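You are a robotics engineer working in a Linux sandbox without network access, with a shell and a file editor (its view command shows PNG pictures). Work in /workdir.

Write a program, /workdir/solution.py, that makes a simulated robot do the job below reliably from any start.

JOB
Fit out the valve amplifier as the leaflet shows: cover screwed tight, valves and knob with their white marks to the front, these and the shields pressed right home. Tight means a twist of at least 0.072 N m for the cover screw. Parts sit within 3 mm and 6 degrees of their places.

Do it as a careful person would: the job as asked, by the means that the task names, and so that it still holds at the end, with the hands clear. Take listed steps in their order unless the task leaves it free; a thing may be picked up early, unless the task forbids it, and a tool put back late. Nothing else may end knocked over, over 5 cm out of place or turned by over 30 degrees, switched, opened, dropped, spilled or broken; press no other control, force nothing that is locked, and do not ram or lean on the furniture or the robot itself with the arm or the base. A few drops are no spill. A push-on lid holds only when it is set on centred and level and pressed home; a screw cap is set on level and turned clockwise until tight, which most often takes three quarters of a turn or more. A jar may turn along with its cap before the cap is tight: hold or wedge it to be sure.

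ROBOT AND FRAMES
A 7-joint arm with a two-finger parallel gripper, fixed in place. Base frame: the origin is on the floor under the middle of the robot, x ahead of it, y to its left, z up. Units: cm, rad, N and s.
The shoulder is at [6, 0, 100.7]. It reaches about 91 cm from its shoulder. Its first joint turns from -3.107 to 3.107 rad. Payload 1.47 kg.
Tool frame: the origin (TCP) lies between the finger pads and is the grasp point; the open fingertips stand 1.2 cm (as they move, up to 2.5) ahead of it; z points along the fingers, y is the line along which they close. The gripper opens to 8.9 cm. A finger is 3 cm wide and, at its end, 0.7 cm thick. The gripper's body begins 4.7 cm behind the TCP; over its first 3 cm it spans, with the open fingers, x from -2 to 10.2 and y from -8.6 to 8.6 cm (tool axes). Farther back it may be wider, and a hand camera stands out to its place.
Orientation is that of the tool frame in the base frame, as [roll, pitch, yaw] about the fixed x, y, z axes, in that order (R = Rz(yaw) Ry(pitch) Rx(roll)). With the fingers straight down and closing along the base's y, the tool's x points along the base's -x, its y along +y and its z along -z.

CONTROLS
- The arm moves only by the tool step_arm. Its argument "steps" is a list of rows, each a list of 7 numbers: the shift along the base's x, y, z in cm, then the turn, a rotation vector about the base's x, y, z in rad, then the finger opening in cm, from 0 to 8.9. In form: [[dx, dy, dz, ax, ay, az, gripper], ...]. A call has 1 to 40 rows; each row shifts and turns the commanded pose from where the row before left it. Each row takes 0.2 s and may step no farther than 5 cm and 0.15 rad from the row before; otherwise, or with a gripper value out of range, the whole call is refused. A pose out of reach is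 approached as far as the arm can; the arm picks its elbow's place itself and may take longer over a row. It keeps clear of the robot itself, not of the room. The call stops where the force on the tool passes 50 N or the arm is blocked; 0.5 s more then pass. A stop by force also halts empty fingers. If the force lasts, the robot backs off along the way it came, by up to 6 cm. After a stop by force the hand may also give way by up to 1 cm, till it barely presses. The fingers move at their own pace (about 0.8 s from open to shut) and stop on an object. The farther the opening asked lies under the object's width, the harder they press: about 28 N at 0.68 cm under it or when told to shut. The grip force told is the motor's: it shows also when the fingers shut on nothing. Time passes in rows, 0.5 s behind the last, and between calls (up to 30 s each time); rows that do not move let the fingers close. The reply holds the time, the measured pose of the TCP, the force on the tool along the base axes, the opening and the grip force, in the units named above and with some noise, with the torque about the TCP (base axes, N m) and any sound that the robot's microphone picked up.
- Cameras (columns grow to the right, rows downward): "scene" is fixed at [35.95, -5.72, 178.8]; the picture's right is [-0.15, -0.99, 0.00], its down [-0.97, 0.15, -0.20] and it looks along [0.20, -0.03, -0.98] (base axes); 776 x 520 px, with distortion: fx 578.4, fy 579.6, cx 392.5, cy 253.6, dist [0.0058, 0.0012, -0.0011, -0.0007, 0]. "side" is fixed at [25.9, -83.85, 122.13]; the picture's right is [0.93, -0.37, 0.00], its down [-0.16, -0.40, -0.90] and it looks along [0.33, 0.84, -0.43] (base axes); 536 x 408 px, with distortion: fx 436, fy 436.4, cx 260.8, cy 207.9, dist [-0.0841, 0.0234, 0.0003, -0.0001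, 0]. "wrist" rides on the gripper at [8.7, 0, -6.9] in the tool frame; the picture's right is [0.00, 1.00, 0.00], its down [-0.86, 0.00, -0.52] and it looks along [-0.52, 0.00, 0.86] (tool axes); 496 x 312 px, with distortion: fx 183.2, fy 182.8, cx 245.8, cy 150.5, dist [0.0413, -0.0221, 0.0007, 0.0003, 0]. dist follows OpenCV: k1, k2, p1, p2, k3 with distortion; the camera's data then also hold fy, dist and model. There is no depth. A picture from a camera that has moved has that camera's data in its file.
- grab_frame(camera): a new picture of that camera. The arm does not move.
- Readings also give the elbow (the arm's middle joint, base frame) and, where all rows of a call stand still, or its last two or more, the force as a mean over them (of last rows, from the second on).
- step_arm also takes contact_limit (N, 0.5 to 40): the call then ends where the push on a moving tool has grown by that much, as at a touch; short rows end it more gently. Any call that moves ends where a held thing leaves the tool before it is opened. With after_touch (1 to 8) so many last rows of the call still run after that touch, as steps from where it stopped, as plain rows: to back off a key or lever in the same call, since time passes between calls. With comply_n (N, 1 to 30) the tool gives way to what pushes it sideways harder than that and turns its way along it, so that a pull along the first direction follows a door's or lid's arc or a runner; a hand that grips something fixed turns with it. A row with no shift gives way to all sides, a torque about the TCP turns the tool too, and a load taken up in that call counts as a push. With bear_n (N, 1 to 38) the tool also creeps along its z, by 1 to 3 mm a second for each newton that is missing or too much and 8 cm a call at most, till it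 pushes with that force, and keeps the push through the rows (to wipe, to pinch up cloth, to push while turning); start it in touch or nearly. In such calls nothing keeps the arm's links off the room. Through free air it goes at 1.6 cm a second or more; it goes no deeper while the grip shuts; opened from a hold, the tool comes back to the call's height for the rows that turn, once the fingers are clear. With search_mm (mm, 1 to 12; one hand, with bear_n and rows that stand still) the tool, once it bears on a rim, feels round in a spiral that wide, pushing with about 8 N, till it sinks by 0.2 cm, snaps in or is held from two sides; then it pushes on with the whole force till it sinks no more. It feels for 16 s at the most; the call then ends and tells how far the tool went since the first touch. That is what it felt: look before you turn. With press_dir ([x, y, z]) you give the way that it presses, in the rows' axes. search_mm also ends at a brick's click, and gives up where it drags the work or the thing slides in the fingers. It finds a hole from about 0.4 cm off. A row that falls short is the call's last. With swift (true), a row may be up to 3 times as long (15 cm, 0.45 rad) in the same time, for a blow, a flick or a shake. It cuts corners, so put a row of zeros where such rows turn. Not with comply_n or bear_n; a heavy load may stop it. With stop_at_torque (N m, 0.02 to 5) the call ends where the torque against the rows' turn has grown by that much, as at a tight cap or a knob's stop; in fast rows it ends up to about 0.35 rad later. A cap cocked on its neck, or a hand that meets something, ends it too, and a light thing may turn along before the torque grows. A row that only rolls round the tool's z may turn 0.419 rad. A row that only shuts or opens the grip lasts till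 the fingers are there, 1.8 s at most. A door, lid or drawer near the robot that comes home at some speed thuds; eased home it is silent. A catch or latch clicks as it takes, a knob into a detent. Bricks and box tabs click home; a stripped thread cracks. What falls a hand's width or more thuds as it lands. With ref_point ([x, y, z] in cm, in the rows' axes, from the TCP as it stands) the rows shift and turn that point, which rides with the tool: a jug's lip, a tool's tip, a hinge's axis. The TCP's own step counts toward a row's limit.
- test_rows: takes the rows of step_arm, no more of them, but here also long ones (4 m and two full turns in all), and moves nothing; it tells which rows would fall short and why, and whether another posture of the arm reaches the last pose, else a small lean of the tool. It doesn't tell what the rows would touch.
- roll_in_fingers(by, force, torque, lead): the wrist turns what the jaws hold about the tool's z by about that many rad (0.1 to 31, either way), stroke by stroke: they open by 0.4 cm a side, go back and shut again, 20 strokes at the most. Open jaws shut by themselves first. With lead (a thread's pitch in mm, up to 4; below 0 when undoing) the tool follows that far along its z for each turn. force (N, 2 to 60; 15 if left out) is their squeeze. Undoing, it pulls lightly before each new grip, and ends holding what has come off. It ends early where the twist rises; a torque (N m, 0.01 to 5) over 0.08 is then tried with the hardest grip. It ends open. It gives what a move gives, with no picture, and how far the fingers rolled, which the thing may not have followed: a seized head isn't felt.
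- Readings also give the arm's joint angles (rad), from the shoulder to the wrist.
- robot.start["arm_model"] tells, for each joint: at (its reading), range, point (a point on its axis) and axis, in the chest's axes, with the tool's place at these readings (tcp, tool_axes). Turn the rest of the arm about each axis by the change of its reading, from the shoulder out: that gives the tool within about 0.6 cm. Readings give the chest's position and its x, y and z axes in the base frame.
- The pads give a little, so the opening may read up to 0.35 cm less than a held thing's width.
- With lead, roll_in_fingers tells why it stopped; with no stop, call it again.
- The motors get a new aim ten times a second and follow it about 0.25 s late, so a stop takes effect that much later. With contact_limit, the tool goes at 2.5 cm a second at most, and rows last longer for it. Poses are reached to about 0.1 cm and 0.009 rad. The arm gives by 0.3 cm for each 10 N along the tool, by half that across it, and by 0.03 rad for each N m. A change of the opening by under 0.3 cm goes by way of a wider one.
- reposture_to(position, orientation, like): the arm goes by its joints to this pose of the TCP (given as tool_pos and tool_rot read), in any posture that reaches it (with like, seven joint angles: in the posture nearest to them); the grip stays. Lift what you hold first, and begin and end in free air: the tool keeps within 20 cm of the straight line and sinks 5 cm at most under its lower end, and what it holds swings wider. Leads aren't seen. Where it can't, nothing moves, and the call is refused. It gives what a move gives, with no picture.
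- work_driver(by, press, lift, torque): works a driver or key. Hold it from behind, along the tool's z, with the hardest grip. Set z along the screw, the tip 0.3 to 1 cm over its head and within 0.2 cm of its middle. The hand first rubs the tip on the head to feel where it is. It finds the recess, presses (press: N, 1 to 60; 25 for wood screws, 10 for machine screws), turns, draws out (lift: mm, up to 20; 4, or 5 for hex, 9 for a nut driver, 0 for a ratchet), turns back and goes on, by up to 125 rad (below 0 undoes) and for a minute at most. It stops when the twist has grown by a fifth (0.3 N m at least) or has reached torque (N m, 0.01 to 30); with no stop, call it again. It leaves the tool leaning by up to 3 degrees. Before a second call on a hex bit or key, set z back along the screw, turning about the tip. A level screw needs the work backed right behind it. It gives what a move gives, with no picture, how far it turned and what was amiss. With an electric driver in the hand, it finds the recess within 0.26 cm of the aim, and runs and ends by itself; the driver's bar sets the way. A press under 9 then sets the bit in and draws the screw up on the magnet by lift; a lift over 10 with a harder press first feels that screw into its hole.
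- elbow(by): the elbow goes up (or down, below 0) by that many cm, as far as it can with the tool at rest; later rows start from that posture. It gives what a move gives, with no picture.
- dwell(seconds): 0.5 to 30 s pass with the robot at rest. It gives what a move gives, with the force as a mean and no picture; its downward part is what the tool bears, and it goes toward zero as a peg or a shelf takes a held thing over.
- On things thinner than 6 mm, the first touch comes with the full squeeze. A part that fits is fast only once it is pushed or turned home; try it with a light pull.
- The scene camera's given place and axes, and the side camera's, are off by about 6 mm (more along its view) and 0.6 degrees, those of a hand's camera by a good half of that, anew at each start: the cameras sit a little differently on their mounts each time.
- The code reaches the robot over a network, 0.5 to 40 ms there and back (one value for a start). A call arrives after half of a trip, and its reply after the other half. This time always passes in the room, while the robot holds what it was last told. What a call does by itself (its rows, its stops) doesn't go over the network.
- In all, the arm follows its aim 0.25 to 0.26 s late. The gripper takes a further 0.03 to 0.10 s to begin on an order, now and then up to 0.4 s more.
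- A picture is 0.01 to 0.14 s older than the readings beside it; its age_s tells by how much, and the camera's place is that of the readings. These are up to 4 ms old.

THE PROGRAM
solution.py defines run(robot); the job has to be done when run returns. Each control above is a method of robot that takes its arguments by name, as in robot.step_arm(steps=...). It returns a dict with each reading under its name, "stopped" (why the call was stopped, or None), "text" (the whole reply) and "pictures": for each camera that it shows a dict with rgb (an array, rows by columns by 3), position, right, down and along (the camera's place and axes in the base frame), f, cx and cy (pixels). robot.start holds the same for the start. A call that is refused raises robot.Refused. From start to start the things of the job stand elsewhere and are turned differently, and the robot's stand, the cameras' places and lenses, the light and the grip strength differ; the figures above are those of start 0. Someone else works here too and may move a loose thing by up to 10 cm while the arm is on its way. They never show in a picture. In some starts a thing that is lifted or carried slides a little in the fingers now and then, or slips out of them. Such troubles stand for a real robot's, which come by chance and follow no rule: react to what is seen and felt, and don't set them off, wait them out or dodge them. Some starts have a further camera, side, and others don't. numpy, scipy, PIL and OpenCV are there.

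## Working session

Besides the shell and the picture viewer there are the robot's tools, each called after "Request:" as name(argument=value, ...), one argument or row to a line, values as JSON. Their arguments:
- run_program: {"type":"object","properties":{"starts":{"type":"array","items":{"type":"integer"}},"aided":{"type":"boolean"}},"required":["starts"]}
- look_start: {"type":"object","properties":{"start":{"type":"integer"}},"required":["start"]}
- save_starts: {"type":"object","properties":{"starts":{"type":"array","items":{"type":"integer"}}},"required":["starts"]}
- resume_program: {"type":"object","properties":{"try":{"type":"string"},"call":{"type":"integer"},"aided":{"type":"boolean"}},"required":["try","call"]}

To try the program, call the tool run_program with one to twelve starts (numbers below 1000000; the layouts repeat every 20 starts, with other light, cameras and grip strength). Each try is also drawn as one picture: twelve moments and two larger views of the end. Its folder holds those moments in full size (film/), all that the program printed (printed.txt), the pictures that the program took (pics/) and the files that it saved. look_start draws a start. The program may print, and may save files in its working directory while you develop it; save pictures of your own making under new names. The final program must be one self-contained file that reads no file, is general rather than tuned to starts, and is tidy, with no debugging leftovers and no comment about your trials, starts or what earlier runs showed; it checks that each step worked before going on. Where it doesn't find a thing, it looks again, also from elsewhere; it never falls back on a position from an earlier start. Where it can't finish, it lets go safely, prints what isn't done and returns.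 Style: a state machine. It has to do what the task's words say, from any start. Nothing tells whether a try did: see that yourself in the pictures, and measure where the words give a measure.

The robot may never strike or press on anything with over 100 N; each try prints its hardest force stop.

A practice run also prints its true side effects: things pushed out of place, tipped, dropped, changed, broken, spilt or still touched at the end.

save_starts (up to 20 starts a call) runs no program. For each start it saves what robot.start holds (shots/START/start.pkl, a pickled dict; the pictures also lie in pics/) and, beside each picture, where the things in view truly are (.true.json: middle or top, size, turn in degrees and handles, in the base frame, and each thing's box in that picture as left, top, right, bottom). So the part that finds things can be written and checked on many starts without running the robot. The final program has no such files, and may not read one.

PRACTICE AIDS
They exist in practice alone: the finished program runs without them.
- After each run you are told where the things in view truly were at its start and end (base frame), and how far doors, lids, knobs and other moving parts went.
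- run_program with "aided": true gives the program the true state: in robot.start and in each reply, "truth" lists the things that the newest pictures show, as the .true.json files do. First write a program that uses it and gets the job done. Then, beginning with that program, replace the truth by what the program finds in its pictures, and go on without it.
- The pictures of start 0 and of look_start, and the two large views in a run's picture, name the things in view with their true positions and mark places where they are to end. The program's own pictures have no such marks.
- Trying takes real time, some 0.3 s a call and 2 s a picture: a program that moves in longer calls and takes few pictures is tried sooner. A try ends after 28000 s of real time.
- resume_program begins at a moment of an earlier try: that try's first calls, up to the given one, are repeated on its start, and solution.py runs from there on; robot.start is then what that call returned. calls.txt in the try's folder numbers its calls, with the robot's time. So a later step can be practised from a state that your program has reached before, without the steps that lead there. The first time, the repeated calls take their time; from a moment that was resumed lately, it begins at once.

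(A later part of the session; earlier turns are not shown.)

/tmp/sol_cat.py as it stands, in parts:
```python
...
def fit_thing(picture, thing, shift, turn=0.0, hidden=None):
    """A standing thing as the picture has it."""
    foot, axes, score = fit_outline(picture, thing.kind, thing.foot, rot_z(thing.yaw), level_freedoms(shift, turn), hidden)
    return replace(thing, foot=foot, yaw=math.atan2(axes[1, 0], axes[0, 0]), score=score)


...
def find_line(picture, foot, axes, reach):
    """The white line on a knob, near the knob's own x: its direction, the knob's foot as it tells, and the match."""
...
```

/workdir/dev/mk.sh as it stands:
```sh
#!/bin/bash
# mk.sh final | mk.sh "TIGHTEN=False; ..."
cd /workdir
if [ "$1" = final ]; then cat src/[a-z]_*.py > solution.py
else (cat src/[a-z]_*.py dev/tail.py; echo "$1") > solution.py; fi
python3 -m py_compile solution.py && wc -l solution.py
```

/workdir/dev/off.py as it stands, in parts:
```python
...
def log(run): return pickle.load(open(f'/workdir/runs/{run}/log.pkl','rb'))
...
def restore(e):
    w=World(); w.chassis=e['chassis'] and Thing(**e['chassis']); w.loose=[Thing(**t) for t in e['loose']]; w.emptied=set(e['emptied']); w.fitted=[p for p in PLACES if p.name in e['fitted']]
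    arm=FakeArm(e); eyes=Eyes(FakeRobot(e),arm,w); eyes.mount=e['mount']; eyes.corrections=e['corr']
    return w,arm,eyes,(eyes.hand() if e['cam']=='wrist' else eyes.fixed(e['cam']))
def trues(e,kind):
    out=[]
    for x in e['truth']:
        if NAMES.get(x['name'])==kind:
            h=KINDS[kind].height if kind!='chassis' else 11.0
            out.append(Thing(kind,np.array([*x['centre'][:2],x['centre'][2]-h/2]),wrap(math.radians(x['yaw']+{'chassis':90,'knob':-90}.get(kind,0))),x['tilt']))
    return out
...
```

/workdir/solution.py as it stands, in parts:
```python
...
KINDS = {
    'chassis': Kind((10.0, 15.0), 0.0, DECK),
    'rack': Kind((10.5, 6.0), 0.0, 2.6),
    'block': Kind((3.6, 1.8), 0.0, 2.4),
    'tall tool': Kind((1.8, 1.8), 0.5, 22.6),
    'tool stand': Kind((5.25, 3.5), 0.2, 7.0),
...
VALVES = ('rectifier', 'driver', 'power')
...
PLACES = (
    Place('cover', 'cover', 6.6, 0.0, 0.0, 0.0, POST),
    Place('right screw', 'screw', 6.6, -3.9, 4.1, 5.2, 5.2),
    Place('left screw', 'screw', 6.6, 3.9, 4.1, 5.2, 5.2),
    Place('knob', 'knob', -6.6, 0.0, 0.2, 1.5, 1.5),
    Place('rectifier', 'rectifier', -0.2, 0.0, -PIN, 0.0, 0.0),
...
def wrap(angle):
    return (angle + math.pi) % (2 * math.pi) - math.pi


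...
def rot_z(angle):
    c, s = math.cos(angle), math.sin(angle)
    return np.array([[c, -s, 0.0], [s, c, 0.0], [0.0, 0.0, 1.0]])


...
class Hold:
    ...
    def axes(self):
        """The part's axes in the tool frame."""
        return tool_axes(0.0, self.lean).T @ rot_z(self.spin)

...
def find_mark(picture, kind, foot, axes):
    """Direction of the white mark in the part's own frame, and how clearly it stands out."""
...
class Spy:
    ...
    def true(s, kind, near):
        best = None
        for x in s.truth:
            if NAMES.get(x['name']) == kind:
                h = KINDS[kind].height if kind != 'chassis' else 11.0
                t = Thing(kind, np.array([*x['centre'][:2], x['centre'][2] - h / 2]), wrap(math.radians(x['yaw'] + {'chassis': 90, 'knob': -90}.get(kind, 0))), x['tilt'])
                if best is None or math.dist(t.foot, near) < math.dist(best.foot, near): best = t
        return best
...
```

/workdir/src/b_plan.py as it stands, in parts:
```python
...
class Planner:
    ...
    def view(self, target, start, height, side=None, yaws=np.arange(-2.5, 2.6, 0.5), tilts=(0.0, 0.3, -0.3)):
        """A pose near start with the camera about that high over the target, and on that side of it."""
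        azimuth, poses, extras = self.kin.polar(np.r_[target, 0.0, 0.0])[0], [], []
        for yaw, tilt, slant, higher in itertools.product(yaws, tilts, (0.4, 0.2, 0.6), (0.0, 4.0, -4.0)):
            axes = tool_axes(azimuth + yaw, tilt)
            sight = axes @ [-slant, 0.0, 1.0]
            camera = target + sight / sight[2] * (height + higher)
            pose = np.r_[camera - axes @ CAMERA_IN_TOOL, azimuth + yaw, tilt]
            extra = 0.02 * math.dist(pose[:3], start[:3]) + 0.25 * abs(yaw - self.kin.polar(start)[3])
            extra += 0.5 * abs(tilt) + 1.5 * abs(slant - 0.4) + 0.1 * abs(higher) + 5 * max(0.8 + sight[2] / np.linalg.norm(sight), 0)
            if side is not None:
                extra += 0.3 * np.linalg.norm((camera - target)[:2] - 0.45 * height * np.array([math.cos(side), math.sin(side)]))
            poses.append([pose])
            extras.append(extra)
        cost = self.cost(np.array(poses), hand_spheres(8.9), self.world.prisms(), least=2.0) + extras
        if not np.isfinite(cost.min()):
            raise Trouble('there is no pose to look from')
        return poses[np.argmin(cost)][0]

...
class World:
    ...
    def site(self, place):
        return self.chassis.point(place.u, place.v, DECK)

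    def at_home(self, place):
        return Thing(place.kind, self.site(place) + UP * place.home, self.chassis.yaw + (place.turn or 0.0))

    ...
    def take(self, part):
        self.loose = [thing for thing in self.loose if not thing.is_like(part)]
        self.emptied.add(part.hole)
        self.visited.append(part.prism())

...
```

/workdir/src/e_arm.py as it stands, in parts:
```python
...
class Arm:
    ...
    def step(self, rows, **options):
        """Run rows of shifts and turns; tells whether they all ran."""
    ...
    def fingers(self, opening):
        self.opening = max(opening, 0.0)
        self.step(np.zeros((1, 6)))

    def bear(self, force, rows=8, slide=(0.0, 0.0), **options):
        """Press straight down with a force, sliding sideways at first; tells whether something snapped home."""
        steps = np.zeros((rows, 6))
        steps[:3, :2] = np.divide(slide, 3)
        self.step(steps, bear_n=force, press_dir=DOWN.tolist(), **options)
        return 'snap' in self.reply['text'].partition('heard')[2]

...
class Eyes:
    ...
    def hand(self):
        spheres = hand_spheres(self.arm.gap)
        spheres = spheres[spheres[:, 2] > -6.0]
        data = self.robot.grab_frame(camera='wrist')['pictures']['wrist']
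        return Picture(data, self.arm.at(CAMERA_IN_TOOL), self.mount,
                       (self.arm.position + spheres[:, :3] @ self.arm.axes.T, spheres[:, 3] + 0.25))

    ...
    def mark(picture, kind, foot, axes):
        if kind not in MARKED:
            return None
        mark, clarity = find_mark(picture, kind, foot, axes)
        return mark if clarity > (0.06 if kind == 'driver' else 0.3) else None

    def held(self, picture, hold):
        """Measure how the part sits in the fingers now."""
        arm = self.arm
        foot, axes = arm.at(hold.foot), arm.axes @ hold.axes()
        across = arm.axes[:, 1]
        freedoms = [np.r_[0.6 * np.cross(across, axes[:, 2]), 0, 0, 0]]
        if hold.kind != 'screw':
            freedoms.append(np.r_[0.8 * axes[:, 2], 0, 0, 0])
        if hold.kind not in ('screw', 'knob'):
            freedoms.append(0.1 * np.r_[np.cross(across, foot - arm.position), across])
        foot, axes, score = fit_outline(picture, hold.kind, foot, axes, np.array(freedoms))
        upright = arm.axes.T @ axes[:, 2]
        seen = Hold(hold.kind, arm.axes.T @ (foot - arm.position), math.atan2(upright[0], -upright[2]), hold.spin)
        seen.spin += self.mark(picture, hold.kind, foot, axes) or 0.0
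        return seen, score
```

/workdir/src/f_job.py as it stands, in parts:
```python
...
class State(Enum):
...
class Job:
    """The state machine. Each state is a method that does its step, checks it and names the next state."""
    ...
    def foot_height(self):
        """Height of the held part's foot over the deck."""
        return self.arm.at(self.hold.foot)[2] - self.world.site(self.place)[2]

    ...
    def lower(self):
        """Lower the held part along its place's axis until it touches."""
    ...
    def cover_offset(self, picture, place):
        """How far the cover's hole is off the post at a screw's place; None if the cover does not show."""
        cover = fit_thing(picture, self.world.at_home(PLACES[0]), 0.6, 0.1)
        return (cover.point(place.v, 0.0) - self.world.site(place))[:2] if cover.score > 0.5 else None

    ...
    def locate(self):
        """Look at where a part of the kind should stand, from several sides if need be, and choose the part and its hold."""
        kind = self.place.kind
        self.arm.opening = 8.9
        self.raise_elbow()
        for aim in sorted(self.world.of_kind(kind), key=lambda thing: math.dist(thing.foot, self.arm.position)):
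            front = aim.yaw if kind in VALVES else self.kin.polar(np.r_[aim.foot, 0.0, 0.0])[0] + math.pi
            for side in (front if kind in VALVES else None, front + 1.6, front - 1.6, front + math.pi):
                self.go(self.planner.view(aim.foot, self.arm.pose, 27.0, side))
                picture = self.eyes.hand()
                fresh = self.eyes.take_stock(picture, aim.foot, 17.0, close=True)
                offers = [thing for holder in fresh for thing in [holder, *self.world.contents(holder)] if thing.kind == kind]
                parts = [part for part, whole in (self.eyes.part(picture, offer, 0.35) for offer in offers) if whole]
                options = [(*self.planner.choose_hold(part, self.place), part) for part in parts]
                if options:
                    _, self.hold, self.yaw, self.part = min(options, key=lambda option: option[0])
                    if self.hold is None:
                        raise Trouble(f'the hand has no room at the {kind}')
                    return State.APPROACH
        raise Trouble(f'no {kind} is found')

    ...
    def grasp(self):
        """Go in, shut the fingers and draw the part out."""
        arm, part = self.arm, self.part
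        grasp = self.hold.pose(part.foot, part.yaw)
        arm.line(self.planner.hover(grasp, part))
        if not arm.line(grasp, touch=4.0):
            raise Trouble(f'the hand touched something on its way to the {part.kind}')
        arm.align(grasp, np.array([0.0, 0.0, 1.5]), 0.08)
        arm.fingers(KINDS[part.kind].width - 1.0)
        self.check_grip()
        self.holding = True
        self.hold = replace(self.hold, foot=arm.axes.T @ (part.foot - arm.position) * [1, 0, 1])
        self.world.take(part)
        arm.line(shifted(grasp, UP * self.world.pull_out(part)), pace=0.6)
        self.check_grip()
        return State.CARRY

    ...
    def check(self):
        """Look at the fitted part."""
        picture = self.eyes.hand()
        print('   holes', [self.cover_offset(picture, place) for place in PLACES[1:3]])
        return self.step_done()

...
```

```bash
cd /workdir; python3 - <<'E'
p='src/e_arm.py'; s=open(p).read()
s=s.replace('''        mark, clarity = find_mark(picture, kind, foot, axes)
        return mark if clarity > (0.06 if kind == 'driver' else 0.3) else None
''','''        mark, clarity = find_mark(picture, kind, foot, axes)
        if clarity < (0.06 if kind == 'driver' else 0.3):
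            return None
        return mark + (find_line(picture, foot, axes @ rot_z(mark), 0.3)[0] if kind == 'knob' else 0.0)
''')
s=s.replace('''        across = arm.axes[:, 1]
''','''        if hold.kind == 'knob':
            turn, _, score = find_line(picture, foot, axes, 0.8)
            return replace(hold, spin=hold.spin + turn), score
        across = arm.axes[:, 1]
''')
open(p,'w').write(s)
p='src/f_job.py'; s=open(p).read()
s=s.replace("(front if kind in VALVES else None, front + 1.6, front - 1.6, front + math.pi)","(front if kind in VALVES else None, front + 0.8, front - 0.8, front + 1.7, front - 1.7)")
s=s.replace("""        print('   holes', [self.cover_offset(picture, place) for place in PLACES[1:3]])\n""","")
s=s.replace("""        self.world.take(part)
""","""        self.world.take(part)
        self.picture = self.eyes.hand()
""")
open(p,'w').write(s)
p='src/b_plan.py'; s=open(p).read()
s=s.replace("extra += 0.3 * np.linalg.norm((camera - target)[:2]","extra += 0.5 * np.linalg.norm((camera - target)[:2]")
open(p,'w').write(s)
E
cat > dev/y1.py <<'E'

def press_home(self):
    arm, spy, place = self.arm, self.robot, self.place
    def tr(tag):
        self.eyes.hand(); g = spy.true(place.kind, self.world.site(place)); h = self.world.at_home(place); c = spy.true('chassis', self.world.chassis.foot)
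        if g: print(f'   TRUE {tag} off {g.foot - h.foot} yaw {math.degrees(wrap(g.yaw - h.yaw)):.0f} tilt {g.score}')
    self.lower()
    prof = []; snap = False; z0 = arm.position[2]; xy = arm.position[:2].copy()
    tr('touch')
    for k in range(26):
        h = self.foot_height() - place.home
        arm.step([[0, 0, -0.12, 0, 0, 0], [0] * 6, [0] * 6])
        F = arm.reply['mean force']; snap = 'snap' in arm.reply['text']
        prof.append(f"{self.foot_height() - place.home:.2f}:{F[2]:.0f}" + (f'/{math.hypot(*F[:2]):.0f}' if math.hypot(*F[:2]) > 2 else '') + ('*' if snap else ''))
        if snap or F[2] > 21: break
    print('   PROF', place.name, f"gf={arm.reply['gripper_force']} lean {math.degrees(self.hold.lean):.0f}", ' '.join(prof))
    tr('end')
    if not snap:
        arm.bear(1.0, rows=6); arm.fingers(arm.gap + 0.5); tr('let go'); arm.fingers(KINDS[place.kind].width - 1.0)
        snap = arm.bear(22.0, rows=20); print('   again', snap, self.foot_height() - place.home, arm.reply.get('mean force')); tr('again')
    arm.bear(1.0, rows=6)
    return State.RELEASE
Job.press_home = press_home
E
dev/mk.sh "TIGHTEN=False; ONLY=('knob','rectifier','driver','shield','power')"; cat dev/y1.py >> solution.py
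```

```text
1603 solution.py
```

Request:
run_program(
  starts=[0,1,2,3,4,5],
  aided=true,
)

```text
start 0: the program ran to its end; ended at 519 s after 347 calls; force stops 0; side effects: none; picture: runs/032_start0/film.png
truly, at the start (base frame, cm): amplifier chassis middle [53.8, -8.0, 78.5], turned -90.0 degrees; transformer cover middle [52.6, -36.4, 75.6], turned -88.0 degrees; cover screw middle [62.6, -36.9, 75.6], turned 164.0 degrees; cover screw middle [61.6, -40.3, 75.6], turned 164.0 degrees; volume knob middle [52.9, -27.6, 73.9], turned -50.0 degrees; rectifier valve middle [65.8, 16.9, 79.5], turned -141.0 degrees; driver valve middle [53.3, 23.3, 78.6], turned 159.0 degrees; driver valve middle [57.8, 16.3, 78.6], turned -126.0 degrees; power valve middle [61.3, 23.8, 80.4], turned 144.0 degrees; power valve middle [69.3, 24.3, 80.4], turned -161.0 degrees; valve shield middle [44.2, -31.2, 77.1], turned 180.0 degrees; valve shield middle [45.7, -41.5, 77.1], turned 179.0 degrees; cross screwdriver middle [45.0, 36.0, 74.5], turned -90.0 degrees; electric cross screwdriver middle [62.7, 38.5, 88.9], turned -90.0 degrees; woofer screw middle [52.3, 33.1, 75.6], turned 180.0 degrees; woofer screw middle [52.3, 36.7, 75.6], turned 180.0 degrees
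truly, at the end (base frame, cm): amplifier chassis middle [53.8, -8.0, 78.5], turned -90.0 degrees; transformer cover middle [52.6, -36.4, 75.6], turned -88.0 degrees; cover screw middle [62.6, -36.9, 75.6], turned 164.0 degrees; cover screw middle [61.6, -40.3, 75.6], turned 164.0 degrees; volume knob middle [47.2, -8.0, 79.9], turned -91.0 degrees; rectifier valve middle [53.7, -8.0, 83.4], turned 180.0 degrees; driver valve middle [47.8, -14.8, 81.9], turned 180.0 degrees; driver valve middle [47.8, -1.2, 81.9], turned 180.0 degrees; power valve middle [53.3, -19.8, 83.8], turned 180.0 degrees; power valve middle [53.6, 3.9, 84.3], turned 180.0 degrees; valve shield middle [47.8, -14.8, 82.9], turned -15.0 degrees; valve shield middle [47.8, -1.2, 82.9], turned -1.0 degrees; cross screwdriver middle [45.0, 36.0, 74.5], turned -90.0 degrees; woofer screw middle [52.3, 33.1, 75.6], turned 180.0 degrees; woofer screw middle [52.3, 36.7, 75.6], turned 180.0 degrees; electric cross screwdriver middle [62.7, 38.5, 88.9], turned -90.0 degrees
truly, parts that move: way bar (green end pushed in: it drives in; red: o slides from -5 (shut) to 5 (open) mm: 5 at the start, 5 to 5 on the way, 5 at the end; electric cross screwdriver shaft turns from 0 (shut) to 360 (open) degrees: -0 at the start, -0 to -0 on the way, -0 at the end
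The amplifier is fitted out.

start 1: the program ran to its end; ended at 544 s after 375 calls; force stops 0; side effects: none; picture: runs/032_start1/film.png
truly, at the start (base frame, cm): amplifier chassis middle [43.8, 2.0, 78.5], turned -90.0 degrees; transformer cover middle [45.4, -25.3, 75.6], turned -81.0 degrees; cover screw middle [55.7, -26.3, 75.6], turned -175.0 degrees; cover screw middle [56.1, -29.9, 75.6], turned -175.0 degrees; volume knob middle [55.1, -17.1, 73.9], turned -27.0 degrees; rectifier valve middle [50.3, 23.2, 79.5], turned -147.0 degrees; driver valve middle [38.5, 30.7, 78.6], turned 153.0 degrees; driver valve middle [42.3, 23.4, 78.6], turned -132.0 degrees; power valve middle [46.5, 30.5, 80.4], turned 138.0 degrees; power valve middle [54.5, 30.2, 80.4], turned -167.0 degrees; valve shield middle [35.5, -17.4, 77.1], turned 31.0 degrees; valve shield middle [37.1, -24.8, 77.1], turned 152.0 degrees; valve rack middle [46.4, 26.9, 74.3], turned -92.0 degrees; cross screwdriver middle [61.3, 9.8, 74.5], turned -86.0 degrees
truly, at the end (base frame, cm): amplifier chassis middle [43.8, 2.0, 78.5], turned -90.0 degrees; transformer cover middle [45.4, -25.3, 75.6], turned -81.0 degrees; cover screw middle [55.7, -26.3, 75.6], turned -175.0 degrees; cover screw middle [56.1, -29.9, 75.6], turned -175.0 degrees; volume knob middle [37.2, 2.0, 79.9], turned -92.0 degrees; rectifier valve middle [43.7, 2.0, 83.4], turned -180.0 degrees; driver valve middle [37.8, 8.8, 81.9], turned -180.0 degrees; driver valve middle [37.8, -4.8, 82.3], turned -180.0 degrees; power valve middle [43.4, -9.9, 83.7], turned -180.0 degrees; power valve middle [43.3, 13.8, 83.8], turned -180.0 degrees; valve shield middle [37.8, 8.8, 82.9],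 turned 120.0 degrees; valve shield middle [37.8, -4.8, 82.9], turned -157.0 degrees; valve rack middle [46.4, 26.9, 74.3], turned -92.0 degrees; woofer screw middle [42.3, 43.1, 75.6], turned 180.0 degrees; cross screwdriver middle [35.0, 46.0, 74.5], turned -90.0 degrees; electric cross screwdriver middle [52.7, 48.5, 88.9], turned -90.0 degrees
truly, parts that move: way bar (green end pushed in: it drives in; red: o slides from -5 (shut) to 5 (open) mm: 5 at the start, 5 to 5 on the way, 5 at the end; electric cross screwdriver shaft turns from 0 (shut) to 360 (open) degrees: -0 at the start, -0 to -0 on the way, -0 at the end
The amplifier is fitted out.

start 2: the program ran to its end; ended at 648 s after 405 calls; force stops 0; side effects: none; picture: runs/032_start2/film.png
truly, at the start (base frame, cm): amplifier chassis middle [63.8, 7.0, 78.5], turned -90.0 degrees; transformer cover middle [65.7, -20.1, 75.6], turned -88.0 degrees; cover screw middle [74.9, -19.0, 75.6], turned -180.0 degrees; cover screw middle [74.9, -22.6, 75.6], turned -180.0 degrees; volume knob middle [82.0, -7.8, 73.9], turned -10.0 degrees; rectifier valve middle [67.1, 27.9, 79.5], turned -137.0 degrees; driver valve middle [54.2, 33.4, 78.6], turned 163.0 degrees; driver valve middle [59.1, 26.9, 78.6], turned -122.0 degrees; power valve middle [62.1, 34.5, 80.4], turned 148.0 degrees; power valve middle [70.0, 35.6, 80.4], turned -157.0 degrees; valve shield middle [56.0, -14.8, 77.1], turned 48.0 degrees; valve shield middle [54.3, -25.4, 77.1], turned -154.0 degrees; electric cross screwdriver middle [83.5, -17.8, 88.9], turned -86.0 degrees
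truly, at the end (base frame, cm): amplifier chassis middle [63.8, 7.0, 78.5], turned -90.0 degrees; transformer cover middle [65.7, -20.1, 75.6], turned -88.0 degrees; cover screw middle [74.9, -19.0, 75.6], turned -180.0 degrees; cover screw middle [74.9, -22.6, 75.6], turned -180.0 degrees; volume knob middle [57.2, 7.0, 79.9], turned -90.0 degrees; rectifier valve middle [63.7, 7.0, 83.4], turned 180.0 degrees; driver valve middle [57.8, 0.2, 81.9], turned 180.0 degrees; driver valve middle [57.8, 13.8, 81.8], turned 180.0 degrees; power valve middle [63.3, -4.9, 83.7], turned 180.0 degrees; power valve middle [63.3, 18.8, 83.8], turned 180.0 degrees; valve shield middle [57.8, 13.8, 82.9], turned -150.0 degrees; valve shield middle [57.8, 0.2, 82.9], turned -4.0 degrees
truly, parts that move: way bar (green end pushed in: it drives in; red: o slides from -5 (shut) to 5 (open) mm: 5 at the start, 5 to 5 on the way, 5 at the end; electric cross screwdriver shaft turns from 0 (shut) to 360 (open) degrees: -0 at the start, -0 to -0 on the way, -0 at the end
locate: no driver is found
approach: the shield no longer stands as it did
approach: the shield no longer stands as it did
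The amplifier is fitted out.

start 3: the program ran to its end; ended at 67 s after 27 calls; force stops 0; side effects: none; picture: runs/032_start3/film.png
truly, at the start (base frame, cm): amplifier chassis middle [53.8, -3.0, 78.5], turned -90.0 degrees; transformer cover middle [53.9, -26.8, 75.6], turned -83.0 degrees; cover screw middle [62.2, -30.3, 75.6], turned -143.0 degrees; cover screw middle [64.4, -33.2, 75.6], turned -143.0 degrees; volume knob middle [65.4, -23.4, 73.9], turned -55.0 degrees; rectifier valve middle [69.3, 20.9, 79.5], turned -128.0 degrees; driver valve middle [55.7, 24.4, 78.6], turned 172.0 degrees; driver valve middle [61.6, 18.6, 78.6], turned -113.0 degrees; power valve middle [63.4, 26.7, 80.4], turned 157.0 degrees; power valve middle [71.0, 29.0, 80.4], turned -148.0 degrees; valve shield middle [43.3, -25.2, 77.1], turned -178.0 degrees; valve shield middle [47.5, -37.1, 77.1], turned -165.0 degrees; electric cross screwdriver middle [73.3, -24.4, 88.9], turned -102.0 degrees; way bar (green end pushed in: it drives in; red: o middle [72.9, -24.3, 83.8], slid to 0.5 (shut -0.5, open 0.5); electric cross screwdriver shaft middle [73.4, -24.4, 78.5], turned to -0.0 degrees (shut 0.0, open 360.0); cover screw block middle [63.3, -31.8, 74.2], turned -53.0 degrees
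truly, at the end (base frame, cm): amplifier chassis middle [53.8, -3.0, 78.5], turned -90.0 degrees; transformer cover middle [53.9, -26.8, 75.6], turned -83.0 degrees; cover screw middle [62.2, -30.3, 75.6], turned -143.0 degrees; cover screw middle [64.4, -33.2, 75.6], turned -143.0 degrees; volume knob middle [65.4, -23.4, 73.9], turned -55.0 degrees; rectifier valve middle [69.3, 20.9, 79.5], turned -128.0 degrees; driver valve middle [55.7, 24.4, 78.6], turned 172.0 degrees; driver valve middle [61.6, 18.6, 78.6], turned -113.0 degrees; power valve middle [63.4, 26.7, 80.4], turned 157.0 degrees; power valve middle [71.0, 29.0, 80.4], turned -148.0 degrees; valve shield middle [43.3, -25.2, 77.1], turned -178.0 degrees; valve shield middle [47.5, -37.1, 77.1], turned -165.0 degrees
truly, parts that move: way bar (green end pushed in: it drives in; red: o slides from -5 (shut) to 5 (open) mm: 5 at the start, 5 to 5 on the way, 5 at the end; electric cross screwdriver shaft turns from 0 (shut) to 360 (open) degrees: -0 at the start, -0 to -0 on the way, -0 at the end
locate: no knob is found
locate: no knob is found
locate: no knob is found
locate: no knob is found
locate: no knob is found
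Not done: fit the knob, fit the rectifier, fit the right driver valve, fit the left driver valve, fit the right shield,

start 4: the program ran to its end; ended at 567 s after 377 calls; force stops 0; side effects: none; picture: runs/032_start4/film.png
truly, at the start (base frame, cm): amplifier chassis middle [58.8, -8.0, 78.5], turned -90.0 degrees; transformer cover middle [59.8, -32.1, 75.6], turned -100.0 degrees; cover screw middle [70.2, -38.6, 75.6], turned -171.0 degrees; cover screw middle [70.8, -42.2, 75.6], turned -171.0 degrees; volume knob middle [69.3, -26.8, 73.9], turned -95.0 degrees; rectifier valve middle [63.7, 14.5, 79.5], turned -145.0 degrees; driver valve middle [51.6, 21.6, 78.6], turned 155.0 degrees; driver valve middle [55.7, 14.4, 78.6], turned -130.0 degrees; power valve middle [59.6, 21.6, 80.4], turned 140.0 degrees; power valve middle [67.6, 21.7, 80.4], turned -165.0 degrees; valve shield middle [52.0, -30.0, 77.1], turned -5.0 degrees; valve shield middle [50.8, -42.1, 77.1], turned 171.0 degrees; electric cross screwdriver middle [79.5, -32.9, 88.9], turned -73.0 degrees; way bar (green end pushed in: it drives in; red: o middle [79.1, -33.0, 83.8], slid to 0.5 (shut -0.5, open 0.5)
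truly, at the end (base frame, cm): amplifier chassis middle [58.8, -8.0, 78.5], turned -90.0 degrees; transformer cover middle [59.8, -32.1, 75.6], turned -100.0 degrees; cover screw middle [70.2, -38.6, 75.6], turned -171.0 degrees; cover screw middle [70.8, -42.2, 75.6], turned -171.0 degrees; volume knob middle [52.2, -8.0, 79.9], turned -97.0 degrees; rectifier valve middle [58.6, -8.0, 83.2], turned 180.0 degrees; driver valve middle [52.9, -1.2, 82.4], turned 180.0 degrees; driver valve middle [52.8, -14.8, 81.8], turned 180.0 degrees; power valve middle [58.4, -19.8, 83.7], turned 180.0 degrees; power valve middle [58.4, 3.8, 84.1], turned 180.0 degrees; valve shield middle [52.8, -14.8, 82.9], turned 150.0 degrees; valve shield middle [52.8, -1.2, 82.9], turned -15.0 degrees; cross screwdriver middle [50.0, 36.0, 74.5], turned -90.0 degrees; woofer screw middle [57.3, 33.1, 75.6], turned 180.0 degrees; valve rack middle [59.6, 18.0, 74.3], turned -89.0 degrees; woofer screw middle [57.3, 36.7, 75.6], turned -180.0 degrees
truly, parts that move: way bar (green end pushed in: it drives in; red: o slides from -5 (shut) to 5 (open) mm: 5 at the start, 5 to 5 on the way, 5 at the end; electric cross screwdriver shaft turns from 0 (shut) to 360 (open) degrees: -0 at the start, -0 to -0 on the way, -0 at the end
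The amplifier is fitted out.

start 5: the program ran to its end; ended at 520 s after 353 calls; force stops 0; side effects: none; picture: runs/032_start5/film.png
truly, at the start (base frame, cm): amplifier chassis middle [53.8, -3.0, 78.5], turned -90.0 degrees; transformer cover middle [53.1, -28.0, 75.6], turned -96.0 degrees; cover screw middle [64.7, -29.8, 75.6], turned 171.0 degrees; cover screw middle [64.1, -33.4, 75.6], turned 171.0 degrees; volume knob middle [73.3, -17.8, 73.9], turned 21.0 degrees; rectifier valve middle [63.1, 19.9, 79.5], turned -144.0 degrees; driver valve middle [51.0, 26.8, 78.6], turned 156.0 degrees; driver valve middle [55.1, 19.7, 78.6], turned -129.0 degrees; power valve middle [59.0, 27.0, 80.4], turned 141.0 degrees; power valve middle [67.0, 27.1, 80.4], turned -164.0 degrees; valve shield middle [44.0, -24.0, 77.1], turned 176.0 degrees; valve shield middle [45.4, -31.5, 77.1], turned -159.0 degrees; electric cross screwdriver middle [62.7, 43.5, 88.9], turned -90.0 degrees; woofer screw middle [52.3, 38.1, 75.6], turned 180.0 degrees; way bar (green end pushed in: it drives in; red: o middle [62.2, 43.5, 83.8], slid to 0.5 (shut -0.5, open 0.5); woofer screw middle [52.3, 41.7, 75.6], turned -180.0 degrees
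truly, at the end (base frame, cm): amplifier chassis middle [53.8, -3.0, 78.5], turned -90.0 degrees; transformer cover middle [53.1, -28.0, 75.6], turned -96.0 degrees; cover screw middle [64.7, -29.8, 75.6], turned 171.0 degrees; cover screw middle [64.1, -33.4, 75.6], turned 171.0 degrees; volume knob middle [47.2, -3.0, 79.9], turned -91.0 degrees; rectifier valve middle [53.7, -2.9, 83.4], turned 180.0 degrees; driver valve middle [47.8, 3.8, 81.9], turned 180.0 degrees; driver valve middle [47.8, -9.8, 81.8], turned 180.0 degrees; power valve middle [53.3, -14.8, 83.7], turned 180.0 degrees; power valve middle [53.5, 8.8, 83.7], turned 180.0 degrees; valve shield middle [47.8, 3.8, 82.9], turned -15.0 degrees; valve shield middle [47.8, -9.8, 82.9], turned -134.0 degrees; cross screwdriver middle [45.0, 41.0, 74.5], turned -90.0 degrees; woofer screw middle [52.3, 38.1, 75.6], turned 180.0 degrees; woofer screw middle [52.3, 41.7, 75.6], turned -180.0 degrees; valve rack middle [59.0, 23.4, 74.3], turned -89.0 degrees
truly, parts that move: way bar (green end pushed in: it drives in; red: o slides from -5 (shut) to 5 (open) mm: 5 at the start, 5 to 5 on the way, 5 at the end; electric cross screwdriver shaft turns from 0 (shut) to 360 (open) degrees: -0 at the start, -0 to -0 on the way, -0 at the end
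The amplifier is fitted out.
```

```bash
cd /workdir; for s in 0 1 4; do echo "== $s"; grep -E 'PROF|TRUE|again|in hand' runs/032_start$s/trace.txt | cut -c1-250 | sed 's/ \+/ /g' | head -34; done
```

```text
== 0
 in hand knob [47.29 -8.16 82.14] s=0.00 err [-0.01 0.04 -0.16] yaw 0.1 tilt 0
 TRUE touch off [-0.1 -0.1 1.32] yaw -1 tilt 0
 PROF knob gf=24.6 lean 0 1.14:4/2 1.13:3/2 1.11:6/3 0.68:1 0.64:0/3 0.47:1/3 0.36:1/3 0.24:1/3 0.19:1/4 0.15:2/3 0.04:3*
 TRUE end off [0. 0. 0.12] yaw -1 tilt 0
 in hand rectifier [53.46 -8.25 81.01] s=0.00 err [-0.04 -0.05 0.06] yaw -4.1 tilt 0
 TRUE touch off [0.1 0.14 1.57] yaw 4 tilt 1
 PROF rectifier gf=23.9 lean 0 1.63:2 1.63:3 1.62:5 1.62:8/2 1.61:9/2 1.62:10 1.61:14/5 1.44:13/3 1.43:14/3 1.42:15/4 1.38:17/3 1.37:18/4 1.31:19/4 1.27:20/4 1.19:20/4 1.10:20/4 1.01:21/4
 TRUE end off [0.4 0.34 1.07] yaw 1 tilt 6
 TRUE let go off [0.3 0.24 1.07] yaw 0 tilt 4
 again False 0.7699921944195864 [-7.59, 1.15, 20.15]
 TRUE again off [0.4 0.24 0.77] yaw 0 tilt 5
 in hand driver [ 47.73 -14.71 82.28] s=0.00 err [-0.07 -0.01 0.08] yaw -0.4 tilt 0
 TRUE touch off [0.15 0.01 1.32] yaw 0 tilt 1
 PROF right driver valve gf=26.7 lean 0 1.46:2/2 1.40:3/2 1.39:4 1.27:5 1.27:5 1.04:4 0.96:4 0.96:6 0.84:8 0.81:9 0.78:10/3 0.69:13/4 0.50:11/3 0.48:10 0.34:10*
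 TRUE end off [0.05 0.01 0.22] yaw 0 tilt 1
 in hand driver [47.96 -1.03 82.33] s=0.00 err [ 0.06 -0.03 -0.07] yaw 0.8 tilt 1
 TRUE touch off [-0.14 -0.09 1.32] yaw -1 tilt 1
 PROF left driver valve gf=27.7 lean -8 1.29:3 1.28:4 1.25:5 1.15:6/3 1.05:8/3 0.84:7/3 0.75:6/2 0.74:8/2 0.73:9/2 0.72:11/3 0.60:13/4 0.49:15/4 0.46:15/6 0.12:12/4*
 TRUE end off [-0.14 0.01 0.22] yaw 0 tilt 1
 in hand shield [ 47.76 -14.69 88.38] s=0.00 err [-0.04 0.01 -0.07] yaw -179.9 tilt 0
 TRUE touch off [-0.05 0.21 0.97] yaw -15 tilt 1
 PROF right shield gf=25.9 lean -1 0.86:3 0.86:4 0.86:4 0.52:3 0.38:1/3 0.34:1/3 0.18:1/3 0.08:2/4*
 TRUE end off [0.05 0.01 0.17] yaw -15 tilt 0
 in hand shield [47.69 -1.22 88.32] s=0.00 err [-0.01 -0.02 -0.03] yaw -178.9 tilt 0
 TRUE touch off [-0.04 0.01 0.17] yaw -1 tilt 0
 PROF left shield gf=25.4 lean -1 0.03:1/4 0.03:4/5 0.03:5/4 0.03:10/6 0.03:13/7 0.03:15/8 -0.16:15/7 -0.17:18/9 -0.17:20/10 -0.38:16/6 -0.38:19/7 -0.62:16/4 -0.78:16/4 -0.83:17/5 -1.00:16/3 -1.00:16/4 -1.16:16/4 -1.18:17/5 -1.24:17/3 -1.43:17 -1.4
 TRUE end off [-0.04 0.01 0.17] yaw -1 tilt 0
 TRUE let go off [-0.04 0.01 0.17] yaw -1 tilt 0
 again False -3.2309031993612507 [-3.39, -2.02, 18.74]
 TRUE again off [-0.04 0.01 0.17] yaw -1 tilt 0
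 in hand power [ 53.41 -19.77 80.77] s=0.00 err [ 0.11 0.03 -0.18] yaw -0.1 tilt 0
 TRUE touch off [-0.02 -0.06 1.47] yaw 0 tilt 0
 PROF right power valve gf=22.9 lean -0 1.21:-0/2 1.19:1/3 1.10:2/2 1.01:3 1.01:2/3 0.73:3/2 0.62:3/3 0.61:5/2 0.58:6 0.50:7/3 0.47:7/3 0.43:9/3 0.39:11/3 0.36:13/3 0.04:9/3*
 TRUE end off [-0.02 -0.06 0.27] yaw 0 tilt 1
== 1
 in hand knob [37.35 1.89 82.4 ] s=0.00 err [-0.05 -0.01 0. ] yaw 1.5 tilt 0
 TRUE touch off [ 0.04 -0.05 1.17] yaw -1 tilt 0
 PROF knob gf=23.3 lean 0 1.15:3/3 1.13:5/2 1.10:7/4 0.71:2/3 0.69:1/3 0.48:1/3 0.39:1/2 0.21:2/4 0.16:2/4 0.15:3/3 0.05:4/3*
 TRUE end off [ 0.04 0.05 -0.03] yaw -1 tilt 0
 in hand rectifier [43.2 1.84 81.11] s=0.00 err [-0.1 -0.06 0.16] yaw -4.8 tilt 0
 TRUE touch off [0.14 0.04 1.42] yaw 5 tilt 0
 PROF rectifier gf=24.8 lean 0 1.53:2 1.50:5/3 1.47:7/3 1.46:10/4 1.46:12/4 1.46:12/4 1.45:14/4 1.43:16/3 1.42:19/4 1.39:20/4 1.37:20/4 1.13:18/4 1.05:18/4 0.99:18/4 0.80:19/5 0.75:20/5 0.71:21/6 0.68:22/5
 TRUE end off [0.54 0.24 0.72] yaw -0 tilt 6
 TRUE let go off [0.24 0.14 0.72] yaw -0 tilt 2
 again False 0.3401003802226512 [-7.07, 0.59, 20.8]
 TRUE again off [0.44 0.24 0.62] yaw -0 tilt 4
 in hand driver [37.96 -4.83 82.22] s=0.00 err [-0.04 -0.03 0.02] yaw -3.2 tilt 0
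 TRUE touch off [0.03 0.05 1.37] yaw 3 tilt 1
 PROF right driver valve gf=27.5 lean 7 1.40:3 1.39:7/3 1.38:10/4 1.36:13/5 1.35:14/4 1.34:15/5 1.18:13/4 0.80:10/4 0.74:8 0.70:12/3 0.69:13/4 0.67:15/5 0.63:18/5 0.56:21/8
 TRUE end off [0.23 0.15 0.47] yaw -0 tilt 3
 TRUE let go off [0.13 0.15 0.47] yaw -0 tilt 2
 again False 0.5047252631197949 [-8.74, 0.29, 21.15]
 TRUE again off [0.23 0.15 0.47] yaw -0 tilt 3
 in hand driver [37.89 9.17 82.23] s=0.00 err [-0.01 -0.03 0.03] yaw 1.4 tilt 0
 TRUE touch off [0.05 0.05 1.27] yaw -1 tilt 1
 PROF left driver valve gf=27.0 lean -1 1.33:2/3 1.30:7/3 1.30:7/2 1.24:8/4 1.10:9/3 1.04:9/3 0.74:6/3 0.73:9/5 0.69:11/3 0.62:12/4 0.55:12/3 0.50:13/4 0.26:10 0.10:10/3*
 TRUE end off [0.05 0.05 0.07] yaw -0 tilt 1
 in hand shield [37.8 -5.06 88.4 ] s=0.00 err [0.1 0.04 0.05] yaw -152.9 tilt 0
 TRUE touch off [0.03 0.05 0.02] yaw -162 tilt 0
 PROF right shield gf=25.3 lean -8 0.07:2/3 0.07:4/3 0.07:10/4 0.07:10/4 0.07:12/5 0.07:14/4 0.06:16/5 -0.24:13/3 -0.24:15/3 -0.24:17/4 -0.56:12/2 -0.56:15/4 -0.75:13/4 -0.79:14/5 -0.95:14/3 -1.17:13/2 -1.18:14/2 -1.35:13/2 -1.49:13 -1.50:14/2 -1.7
 TRUE end off [0.03 0.05 0.02] yaw -160 tilt 0
 TRUE let go off [0.03 0.05 0.02] yaw -160 tilt 0
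 again False -3.395603871803914 [-4.01, 0.8, 18.86]
 TRUE again off [0.03 0.05 0.02] yaw -157 tilt 0
 in hand shield [37.89 8.89 88.71] s=0.00 err [-0.01 -0.01 0.06] yaw -32.2 tilt 0
 TRUE touch off [0.05 0.05 0.02] yaw 118 tilt 0
 PROF left shield gf=23.1 lean -7 0.07:-0 0.07:5/3 0.07:7/4 0.06:9/3 0.06:12/6 0.06:15/7 -0.18:13/4 -0.19:13/2 -0.20:17/4 -0.54:13/3 -0.54:14/2 -0.54:17/3 -0.81:13/3 -0.82:17/4 -1.04:13 -1.04:17/3 -1.32:13 -1.32:17/3 -1.33:16/3 -1.64:13/2 -1.64:17/
 TRUE end off [0.05 0.05 0.02] yaw 120 tilt 0
 TRUE let go off [0.05 0.05 0.02] yaw 120 tilt 0
== 4
 in hand knob [52.05 -8.13 82.32] s=0.00 err [-0.05 -0.03 0.02] yaw 4.1 tilt 1
 TRUE touch off [ 0.01 -0.02 -0.05] yaw -5 tilt 0
 PROF knob gf=24.0 lean -13 0.05:2/2 0.06:7 0.05:5 0.05:9/3 0.04:12/4 0.04:14/3 0.04:18/7 0.03:20/8 0.03:22/9
 TRUE end off [ 0.01 -0.02 -0.05] yaw -4 tilt 0
 TRUE let go off [ 0.01 -0.02 -0.05] yaw -4 tilt 0
 again False -0.9264691818766522 [-6.33, 1.79, 19.21]
 TRUE again off [ 0.01 -0.02 -0.05] yaw -6 tilt 0
 in hand rectifier [58.33 -8.09 80.94] s=0.00 err [-0.07 -0.09 0.09] yaw -4.0 tilt 0
 TRUE touch off [0.11 0.11 1.4 ] yaw 4 tilt 0
 PROF rectifier gf=23.1 lean 0 1.52:2 1.51:6/2 1.37:6 1.37:5 1.36:10/2 1.36:12/3 1.35:14/4 1.33:17/4 1.33:18/3 1.32:19/3 1.26:19/4 1.24:21/4 1.01:18/4 0.92:18/4 0.77:17/4 0.65:18/3 0.62:20/5 0.60:23/5
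 TRUE end off [0.41 0.21 0.6 ] yaw 1 tilt 5
 TRUE let go off [0.11 0.11 0.6 ] yaw 0 tilt 2
 again False 0.23623394805457565 [-6.82, 1.97, 20.44]
 TRUE again off [0.21 0.11 0.4 ] yaw 0 tilt 3
 in hand driver [ 52.77 -14.95 82.03] s=0.00 err [-0.03 0.05 0.13] yaw -2.2 tilt 0
 TRUE touch off [ 0.05 -0.02 1.25] yaw 2 tilt 0
 PROF right driver valve gf=26.9 lean -0 1.37:2 1.36:3/2 1.34:6 1.33:8/2 1.30:9/2 1.29:13/4 1.29:13/3 1.29:15/4 1.14:16/4 0.70:11/3 0.69:13/4 0.69:15/3 0.64:14/2 0.53:16/3 0.45:16/3 0.42:17/3 0.01:12*
 TRUE end off [ 0.05 -0.02 -0.05] yaw 0 tilt 0
 in hand driver [52.67 -1.24 82.13] s=0.00 err [ 0.07 -0.04 0.03] yaw 2.6 tilt 0
 TRUE touch off [-0.02 -0.02 1.35] yaw -3 tilt 1
 PROF left driver valve gf=27.6 lean -8 1.39:3/3 1.38:4/4 1.38:6/3 1.37:9/5 1.36:11/6 1.35:11/6 1.35:15/7 1.25:16/8 1.22:14/7 1.16:17/8 1.07:16/7 0.97:17/7 0.74:16/7 0.70:16/7 0.69:18/8 0.67:22/10
 TRUE end off [ 0.28 -0.12 0.65] yaw -1 tilt 4
 TRUE let go off [ 0.18 -0.12 0.65] yaw 0 tilt 3
 again False 0.46704391657480926 [-10.63, -0.59, 21.02]
 TRUE again off [ 0.28 -0.02 0.55] yaw 0 tilt 4
 in hand shield [ 52.79 -14.96 88.22] s=0.00 err [-0.01 -0.06 0.07] yaw 4.8 tilt 0
 TRUE touch off [ 0.05 -0.02 -0. ] yaw 150 tilt 0
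 PROF right shield gf=27.7 lean 1 0.08:1/2 0.08:4 0.08:6 0.08:8 0.08:9/2 0.08:12 0.07:13 0.07:16/3 0.07:19/6 0.08:21/6
 TRUE end off [ 0.05 -0.02 -0. ] yaw 150 tilt 0
 TRUE let go off [ 0.05 -0.02 -0. ] yaw 150 tilt 0
 again False -3.3741349277614177 [-1.69, 0.93, 14.13]
 TRUE again off [ 0.05 -0.02 -0. ] yaw 150 tilt 0
 in hand shield [52.84 -0.92 88.49] s=0.00 err [ 0.04 -0.02 0.04] yaw -170.3 tilt 1
 TRUE touch off [-0.02 -0.02 -0. ] yaw -10 tilt 0
```

```bash
cd /workdir; cat > dev/t_drift.py <<'E'
exec(open('dev/off.py').read())
for s in (0,1,4):
    D=log(f'032_start{s}'); by={}
    for e in D['log']:
        if e['state']=='press_home' and e['hold']['kind'] in VALVES: by.setdefault(e['step'][1],[]).append(e)
    for k,es in by.items():
        r=[e['reply'] for e in es]; R=[Rotation.from_euler('xyz',x['tool_rot']) for x in r]
        print(s,k[:12],*[f"| d {np.array(x['tool_pos'])-r[0]['tool_pos']} rot {np.degrees((q*R[0].inv()).as_rotvec()).round(1)} F {np.round(x.get('mean force',x['force']))}" for x,q in list(zip(r,R))[1:2]+list(zip(r,R))[3:]])
E
python3 dev/t_drift.py
cat > dev/t_stripe.py <<'E'
exec(open('dev/off.py').read())
rows=[]
for run in sorted(glob.glob('runs/032_*'))+['runs/025_start1']:
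    for e in log(run[5:])['log']:
        if e['cam']!='wrist' or not e['step'] or e['state'] not in('locate','approach','grasp','carry'): continue
        kind=[p for p in PLACES if p.name==e['step'][1]][0].kind
        if kind not in VALVES: continue
        w,arm,eyes,P=restore(e)
        T=trues(e,kind)
        if e['state']=='locate': T=[t for t in T if t.foot[2]<75]
        else: T=[min(T,key=lambda t:math.dist(t.foot[:2],arm.position[:2]))]
        for t in T:
            if t.score>1: continue
            f=fit_thing(P,t,0.3)
            m,c=find_mark(P,kind,f.foot,np.eye(3))
            view=math.atan2(*(P.place-t.foot)[1::-1]); off=math.degrees(wrap(t.yaw-view))
            if abs(off)<58: rows.append((kind,e['state'],off,math.degrees(wrap(m-t.yaw)),c))
for kind in VALVES:
    for st in('locate','approach','grasp','carry'):
        print(kind,st,' '.join(f'{o:.0f}:{d:.1f}' for k,s,o,d,c in sorted(rows,key=lambda r:r[2]) if k==kind and s==st))
E
python3 dev/t_stripe.py
```

```text
0 rectifier | d [ 0.39  0.17 -0.61] rot [ 0.3 -0.8 -0.7] F [-2.  4. 21.] | d [ 0.35  0.12 -0.85] rot [ 0.   0.2 -0.4] F [-8.  1. 20.]
0 right driver | d [-0.02 -0.03 -1.12] rot [-0.  -0.4  0.2] F [ 1.  1. 10.]
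0 left driver  | d [ 0.06  0.04 -1.17] rot [-0.3  0.3  0.3] F [-4. -0. 12.]
0 right power  | d [ 0.05  0.01 -1.23] rot [-0.1  0.5 -0.3] F [-1.  3.  9.]
0 left power v | d [ 0.53  0.31 -0.64] rot [ 0.6 -1.2 -0.3] F [ 1.  3. 22.] | d [ 0.24  0.14 -1.  ] rot [ 0.6 -0.4  0.6] F [-5.  1. 20.]
1 rectifier | d [ 0.46  0.23 -0.89] rot [ 1.1 -1.2 -0.7] F [-2.  4. 22.] | d [ 0.21  0.08 -1.23] rot [ 0.4 -0.3 -0.3] F [-7.  1. 21.]
1 right driver | d [ 0.25  0.11 -0.85] rot [ 0.4  0.3 -0.6] F [-7.  4. 21.] | d [ 0.25  0.13 -0.9 ] rot [ 0.2  0.3 -0.4] F [-9.  0. 21.]
1 left driver  | d [ 0.05  0.04 -1.24] rot [-0.6 -0.1  0.4] F [-3.  0. 10.]
1 right power  | d [ 0.44  0.03 -1.17] rot [ 0.1 -0.7 -0.1] F [-3.  3. 22.] | d [ 0.28  0.1  -1.62] rot [ 0.1 -0.5  0.5] F [-7.  3. 20.]
1 left power v | d [ 0.17 -0.06 -1.13] rot [-0.  -0.2  0.3] F [-0. -0. 10.]
4 rectifier | d [ 0.38  0.09 -0.93] rot [ 0.4 -0.4 -0.4] F [-3.  3. 23.] | d [ 0.15 -0.12 -1.29] rot [ 0.5  0.3 -0.1] F [-7.  2. 20.]
4 right driver | d [ 0.03  0.05 -1.34] rot [-0.2 -0.2 -0.3] F [-2.  0. 12.]
4 left driver  | d [ 0.25 -0.15 -0.72] rot [-0.4  0.1  1. ] F [-10.  -2.  22.] | d [ 0.19 -0.06 -0.92] rot [-0.3  0.   0.1] F [-11.  -1.  21.]
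4 right power  | d [ 0.3   0.05 -1.48] rot [ 0.3 -0.5 -0.7] F [ 0.  1. 14.]
4 left power v | d [ 0.51  0.24 -0.87] rot [ 0.6 -0.7 -0.4] F [-2.  1. 21.] | d [ 0.42  0.21 -1.23] rot [ 0.8 -0.4  0.3] F [-4.  1. 20.]
rectifier locate -21:-3.9 -20:-1.9 -15:-0.4 -13:-2.0 43:6.6 43:5.3 54:9.3 55:124.2 57:5.8
rectifier approach -41:-9.1 -40:-8.2 -38:-7.6 -36:-11.5 -36:-7.1 -31:-6.2
rectifier grasp -33:-4.0 -32:-1.9 -32:-3.6 -31:-3.2 -28:-3.5
rectifier carry -33:-3.8 -32:-3.9 -31:-4.6 -30:-3.2 -29:-2.9 -22:-4.8
driver locate -57:-0.4 -57:20.5 -54:1.6 -51:-0.8 -35:58.8 -33:-0.3 -32:-1.4 -19:-0.8 -17:-1.1 -14:-1.3 -8:1.0 -7:-0.0 -3:0.3 1:-2.2 51:-67.0 52:1.8
driver approach -54:62.1 -39:-5.5 -38:-7.1 -30:-4.1 -29:-28.9 -16:-2.9 -7:-2.2 20:0.4 22:3.6 23:-0.0 31:2.1 32:3.3
driver grasp -55:90.3 -33:-3.5 -30:-2.3 -26:-2.4 -15:-1.9 -6:-0.4 18:0.5 20:0.8 27:2.7 29:1.8
driver carry -54:-6.4 -33:-4.0 -33:-4.5 -30:-3.4 -25:-4.8 -16:-0.0 -6:-0.8 18:1.3 20:0.1 22:2.1 27:2.8 29:2.8
power locate -44:-9.4 -42:-4.3 -41:-3.3 -29:-3.5 -26:-3.6 -24:-1.7 -22:-0.7 14:166.2 15:-24.0 18:1.3 21:0.7 21:-52.5 23:33.8 24:36.1 26:-21.9 29:3.2 30:0.5 33:3.2 35:1.7
power approach -42:-5.9 -40:-4.3 -26:-3.4 -18:-1.1 -17:-2.0 -17:-0.2 -16:0.0 -7:-1.9 19:1.3 20:1.7 21:-2.0 28:3.6
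power grasp -35:-4.4 -34:-4.3 -26:-3.1 -20:-5.0 -18:-0.2 -17:-1.9 -6:-3.2 12:0.7 20:2.6 28:3.6
power carry -36:-3.0 -35:-5.4 -26:0.7 -21:-4.8 -19:-0.1 -18:-1.6 -12:-2.4 -6:-3.2 12:-1.7 19:0.7 20:6.6 27:7.3
```

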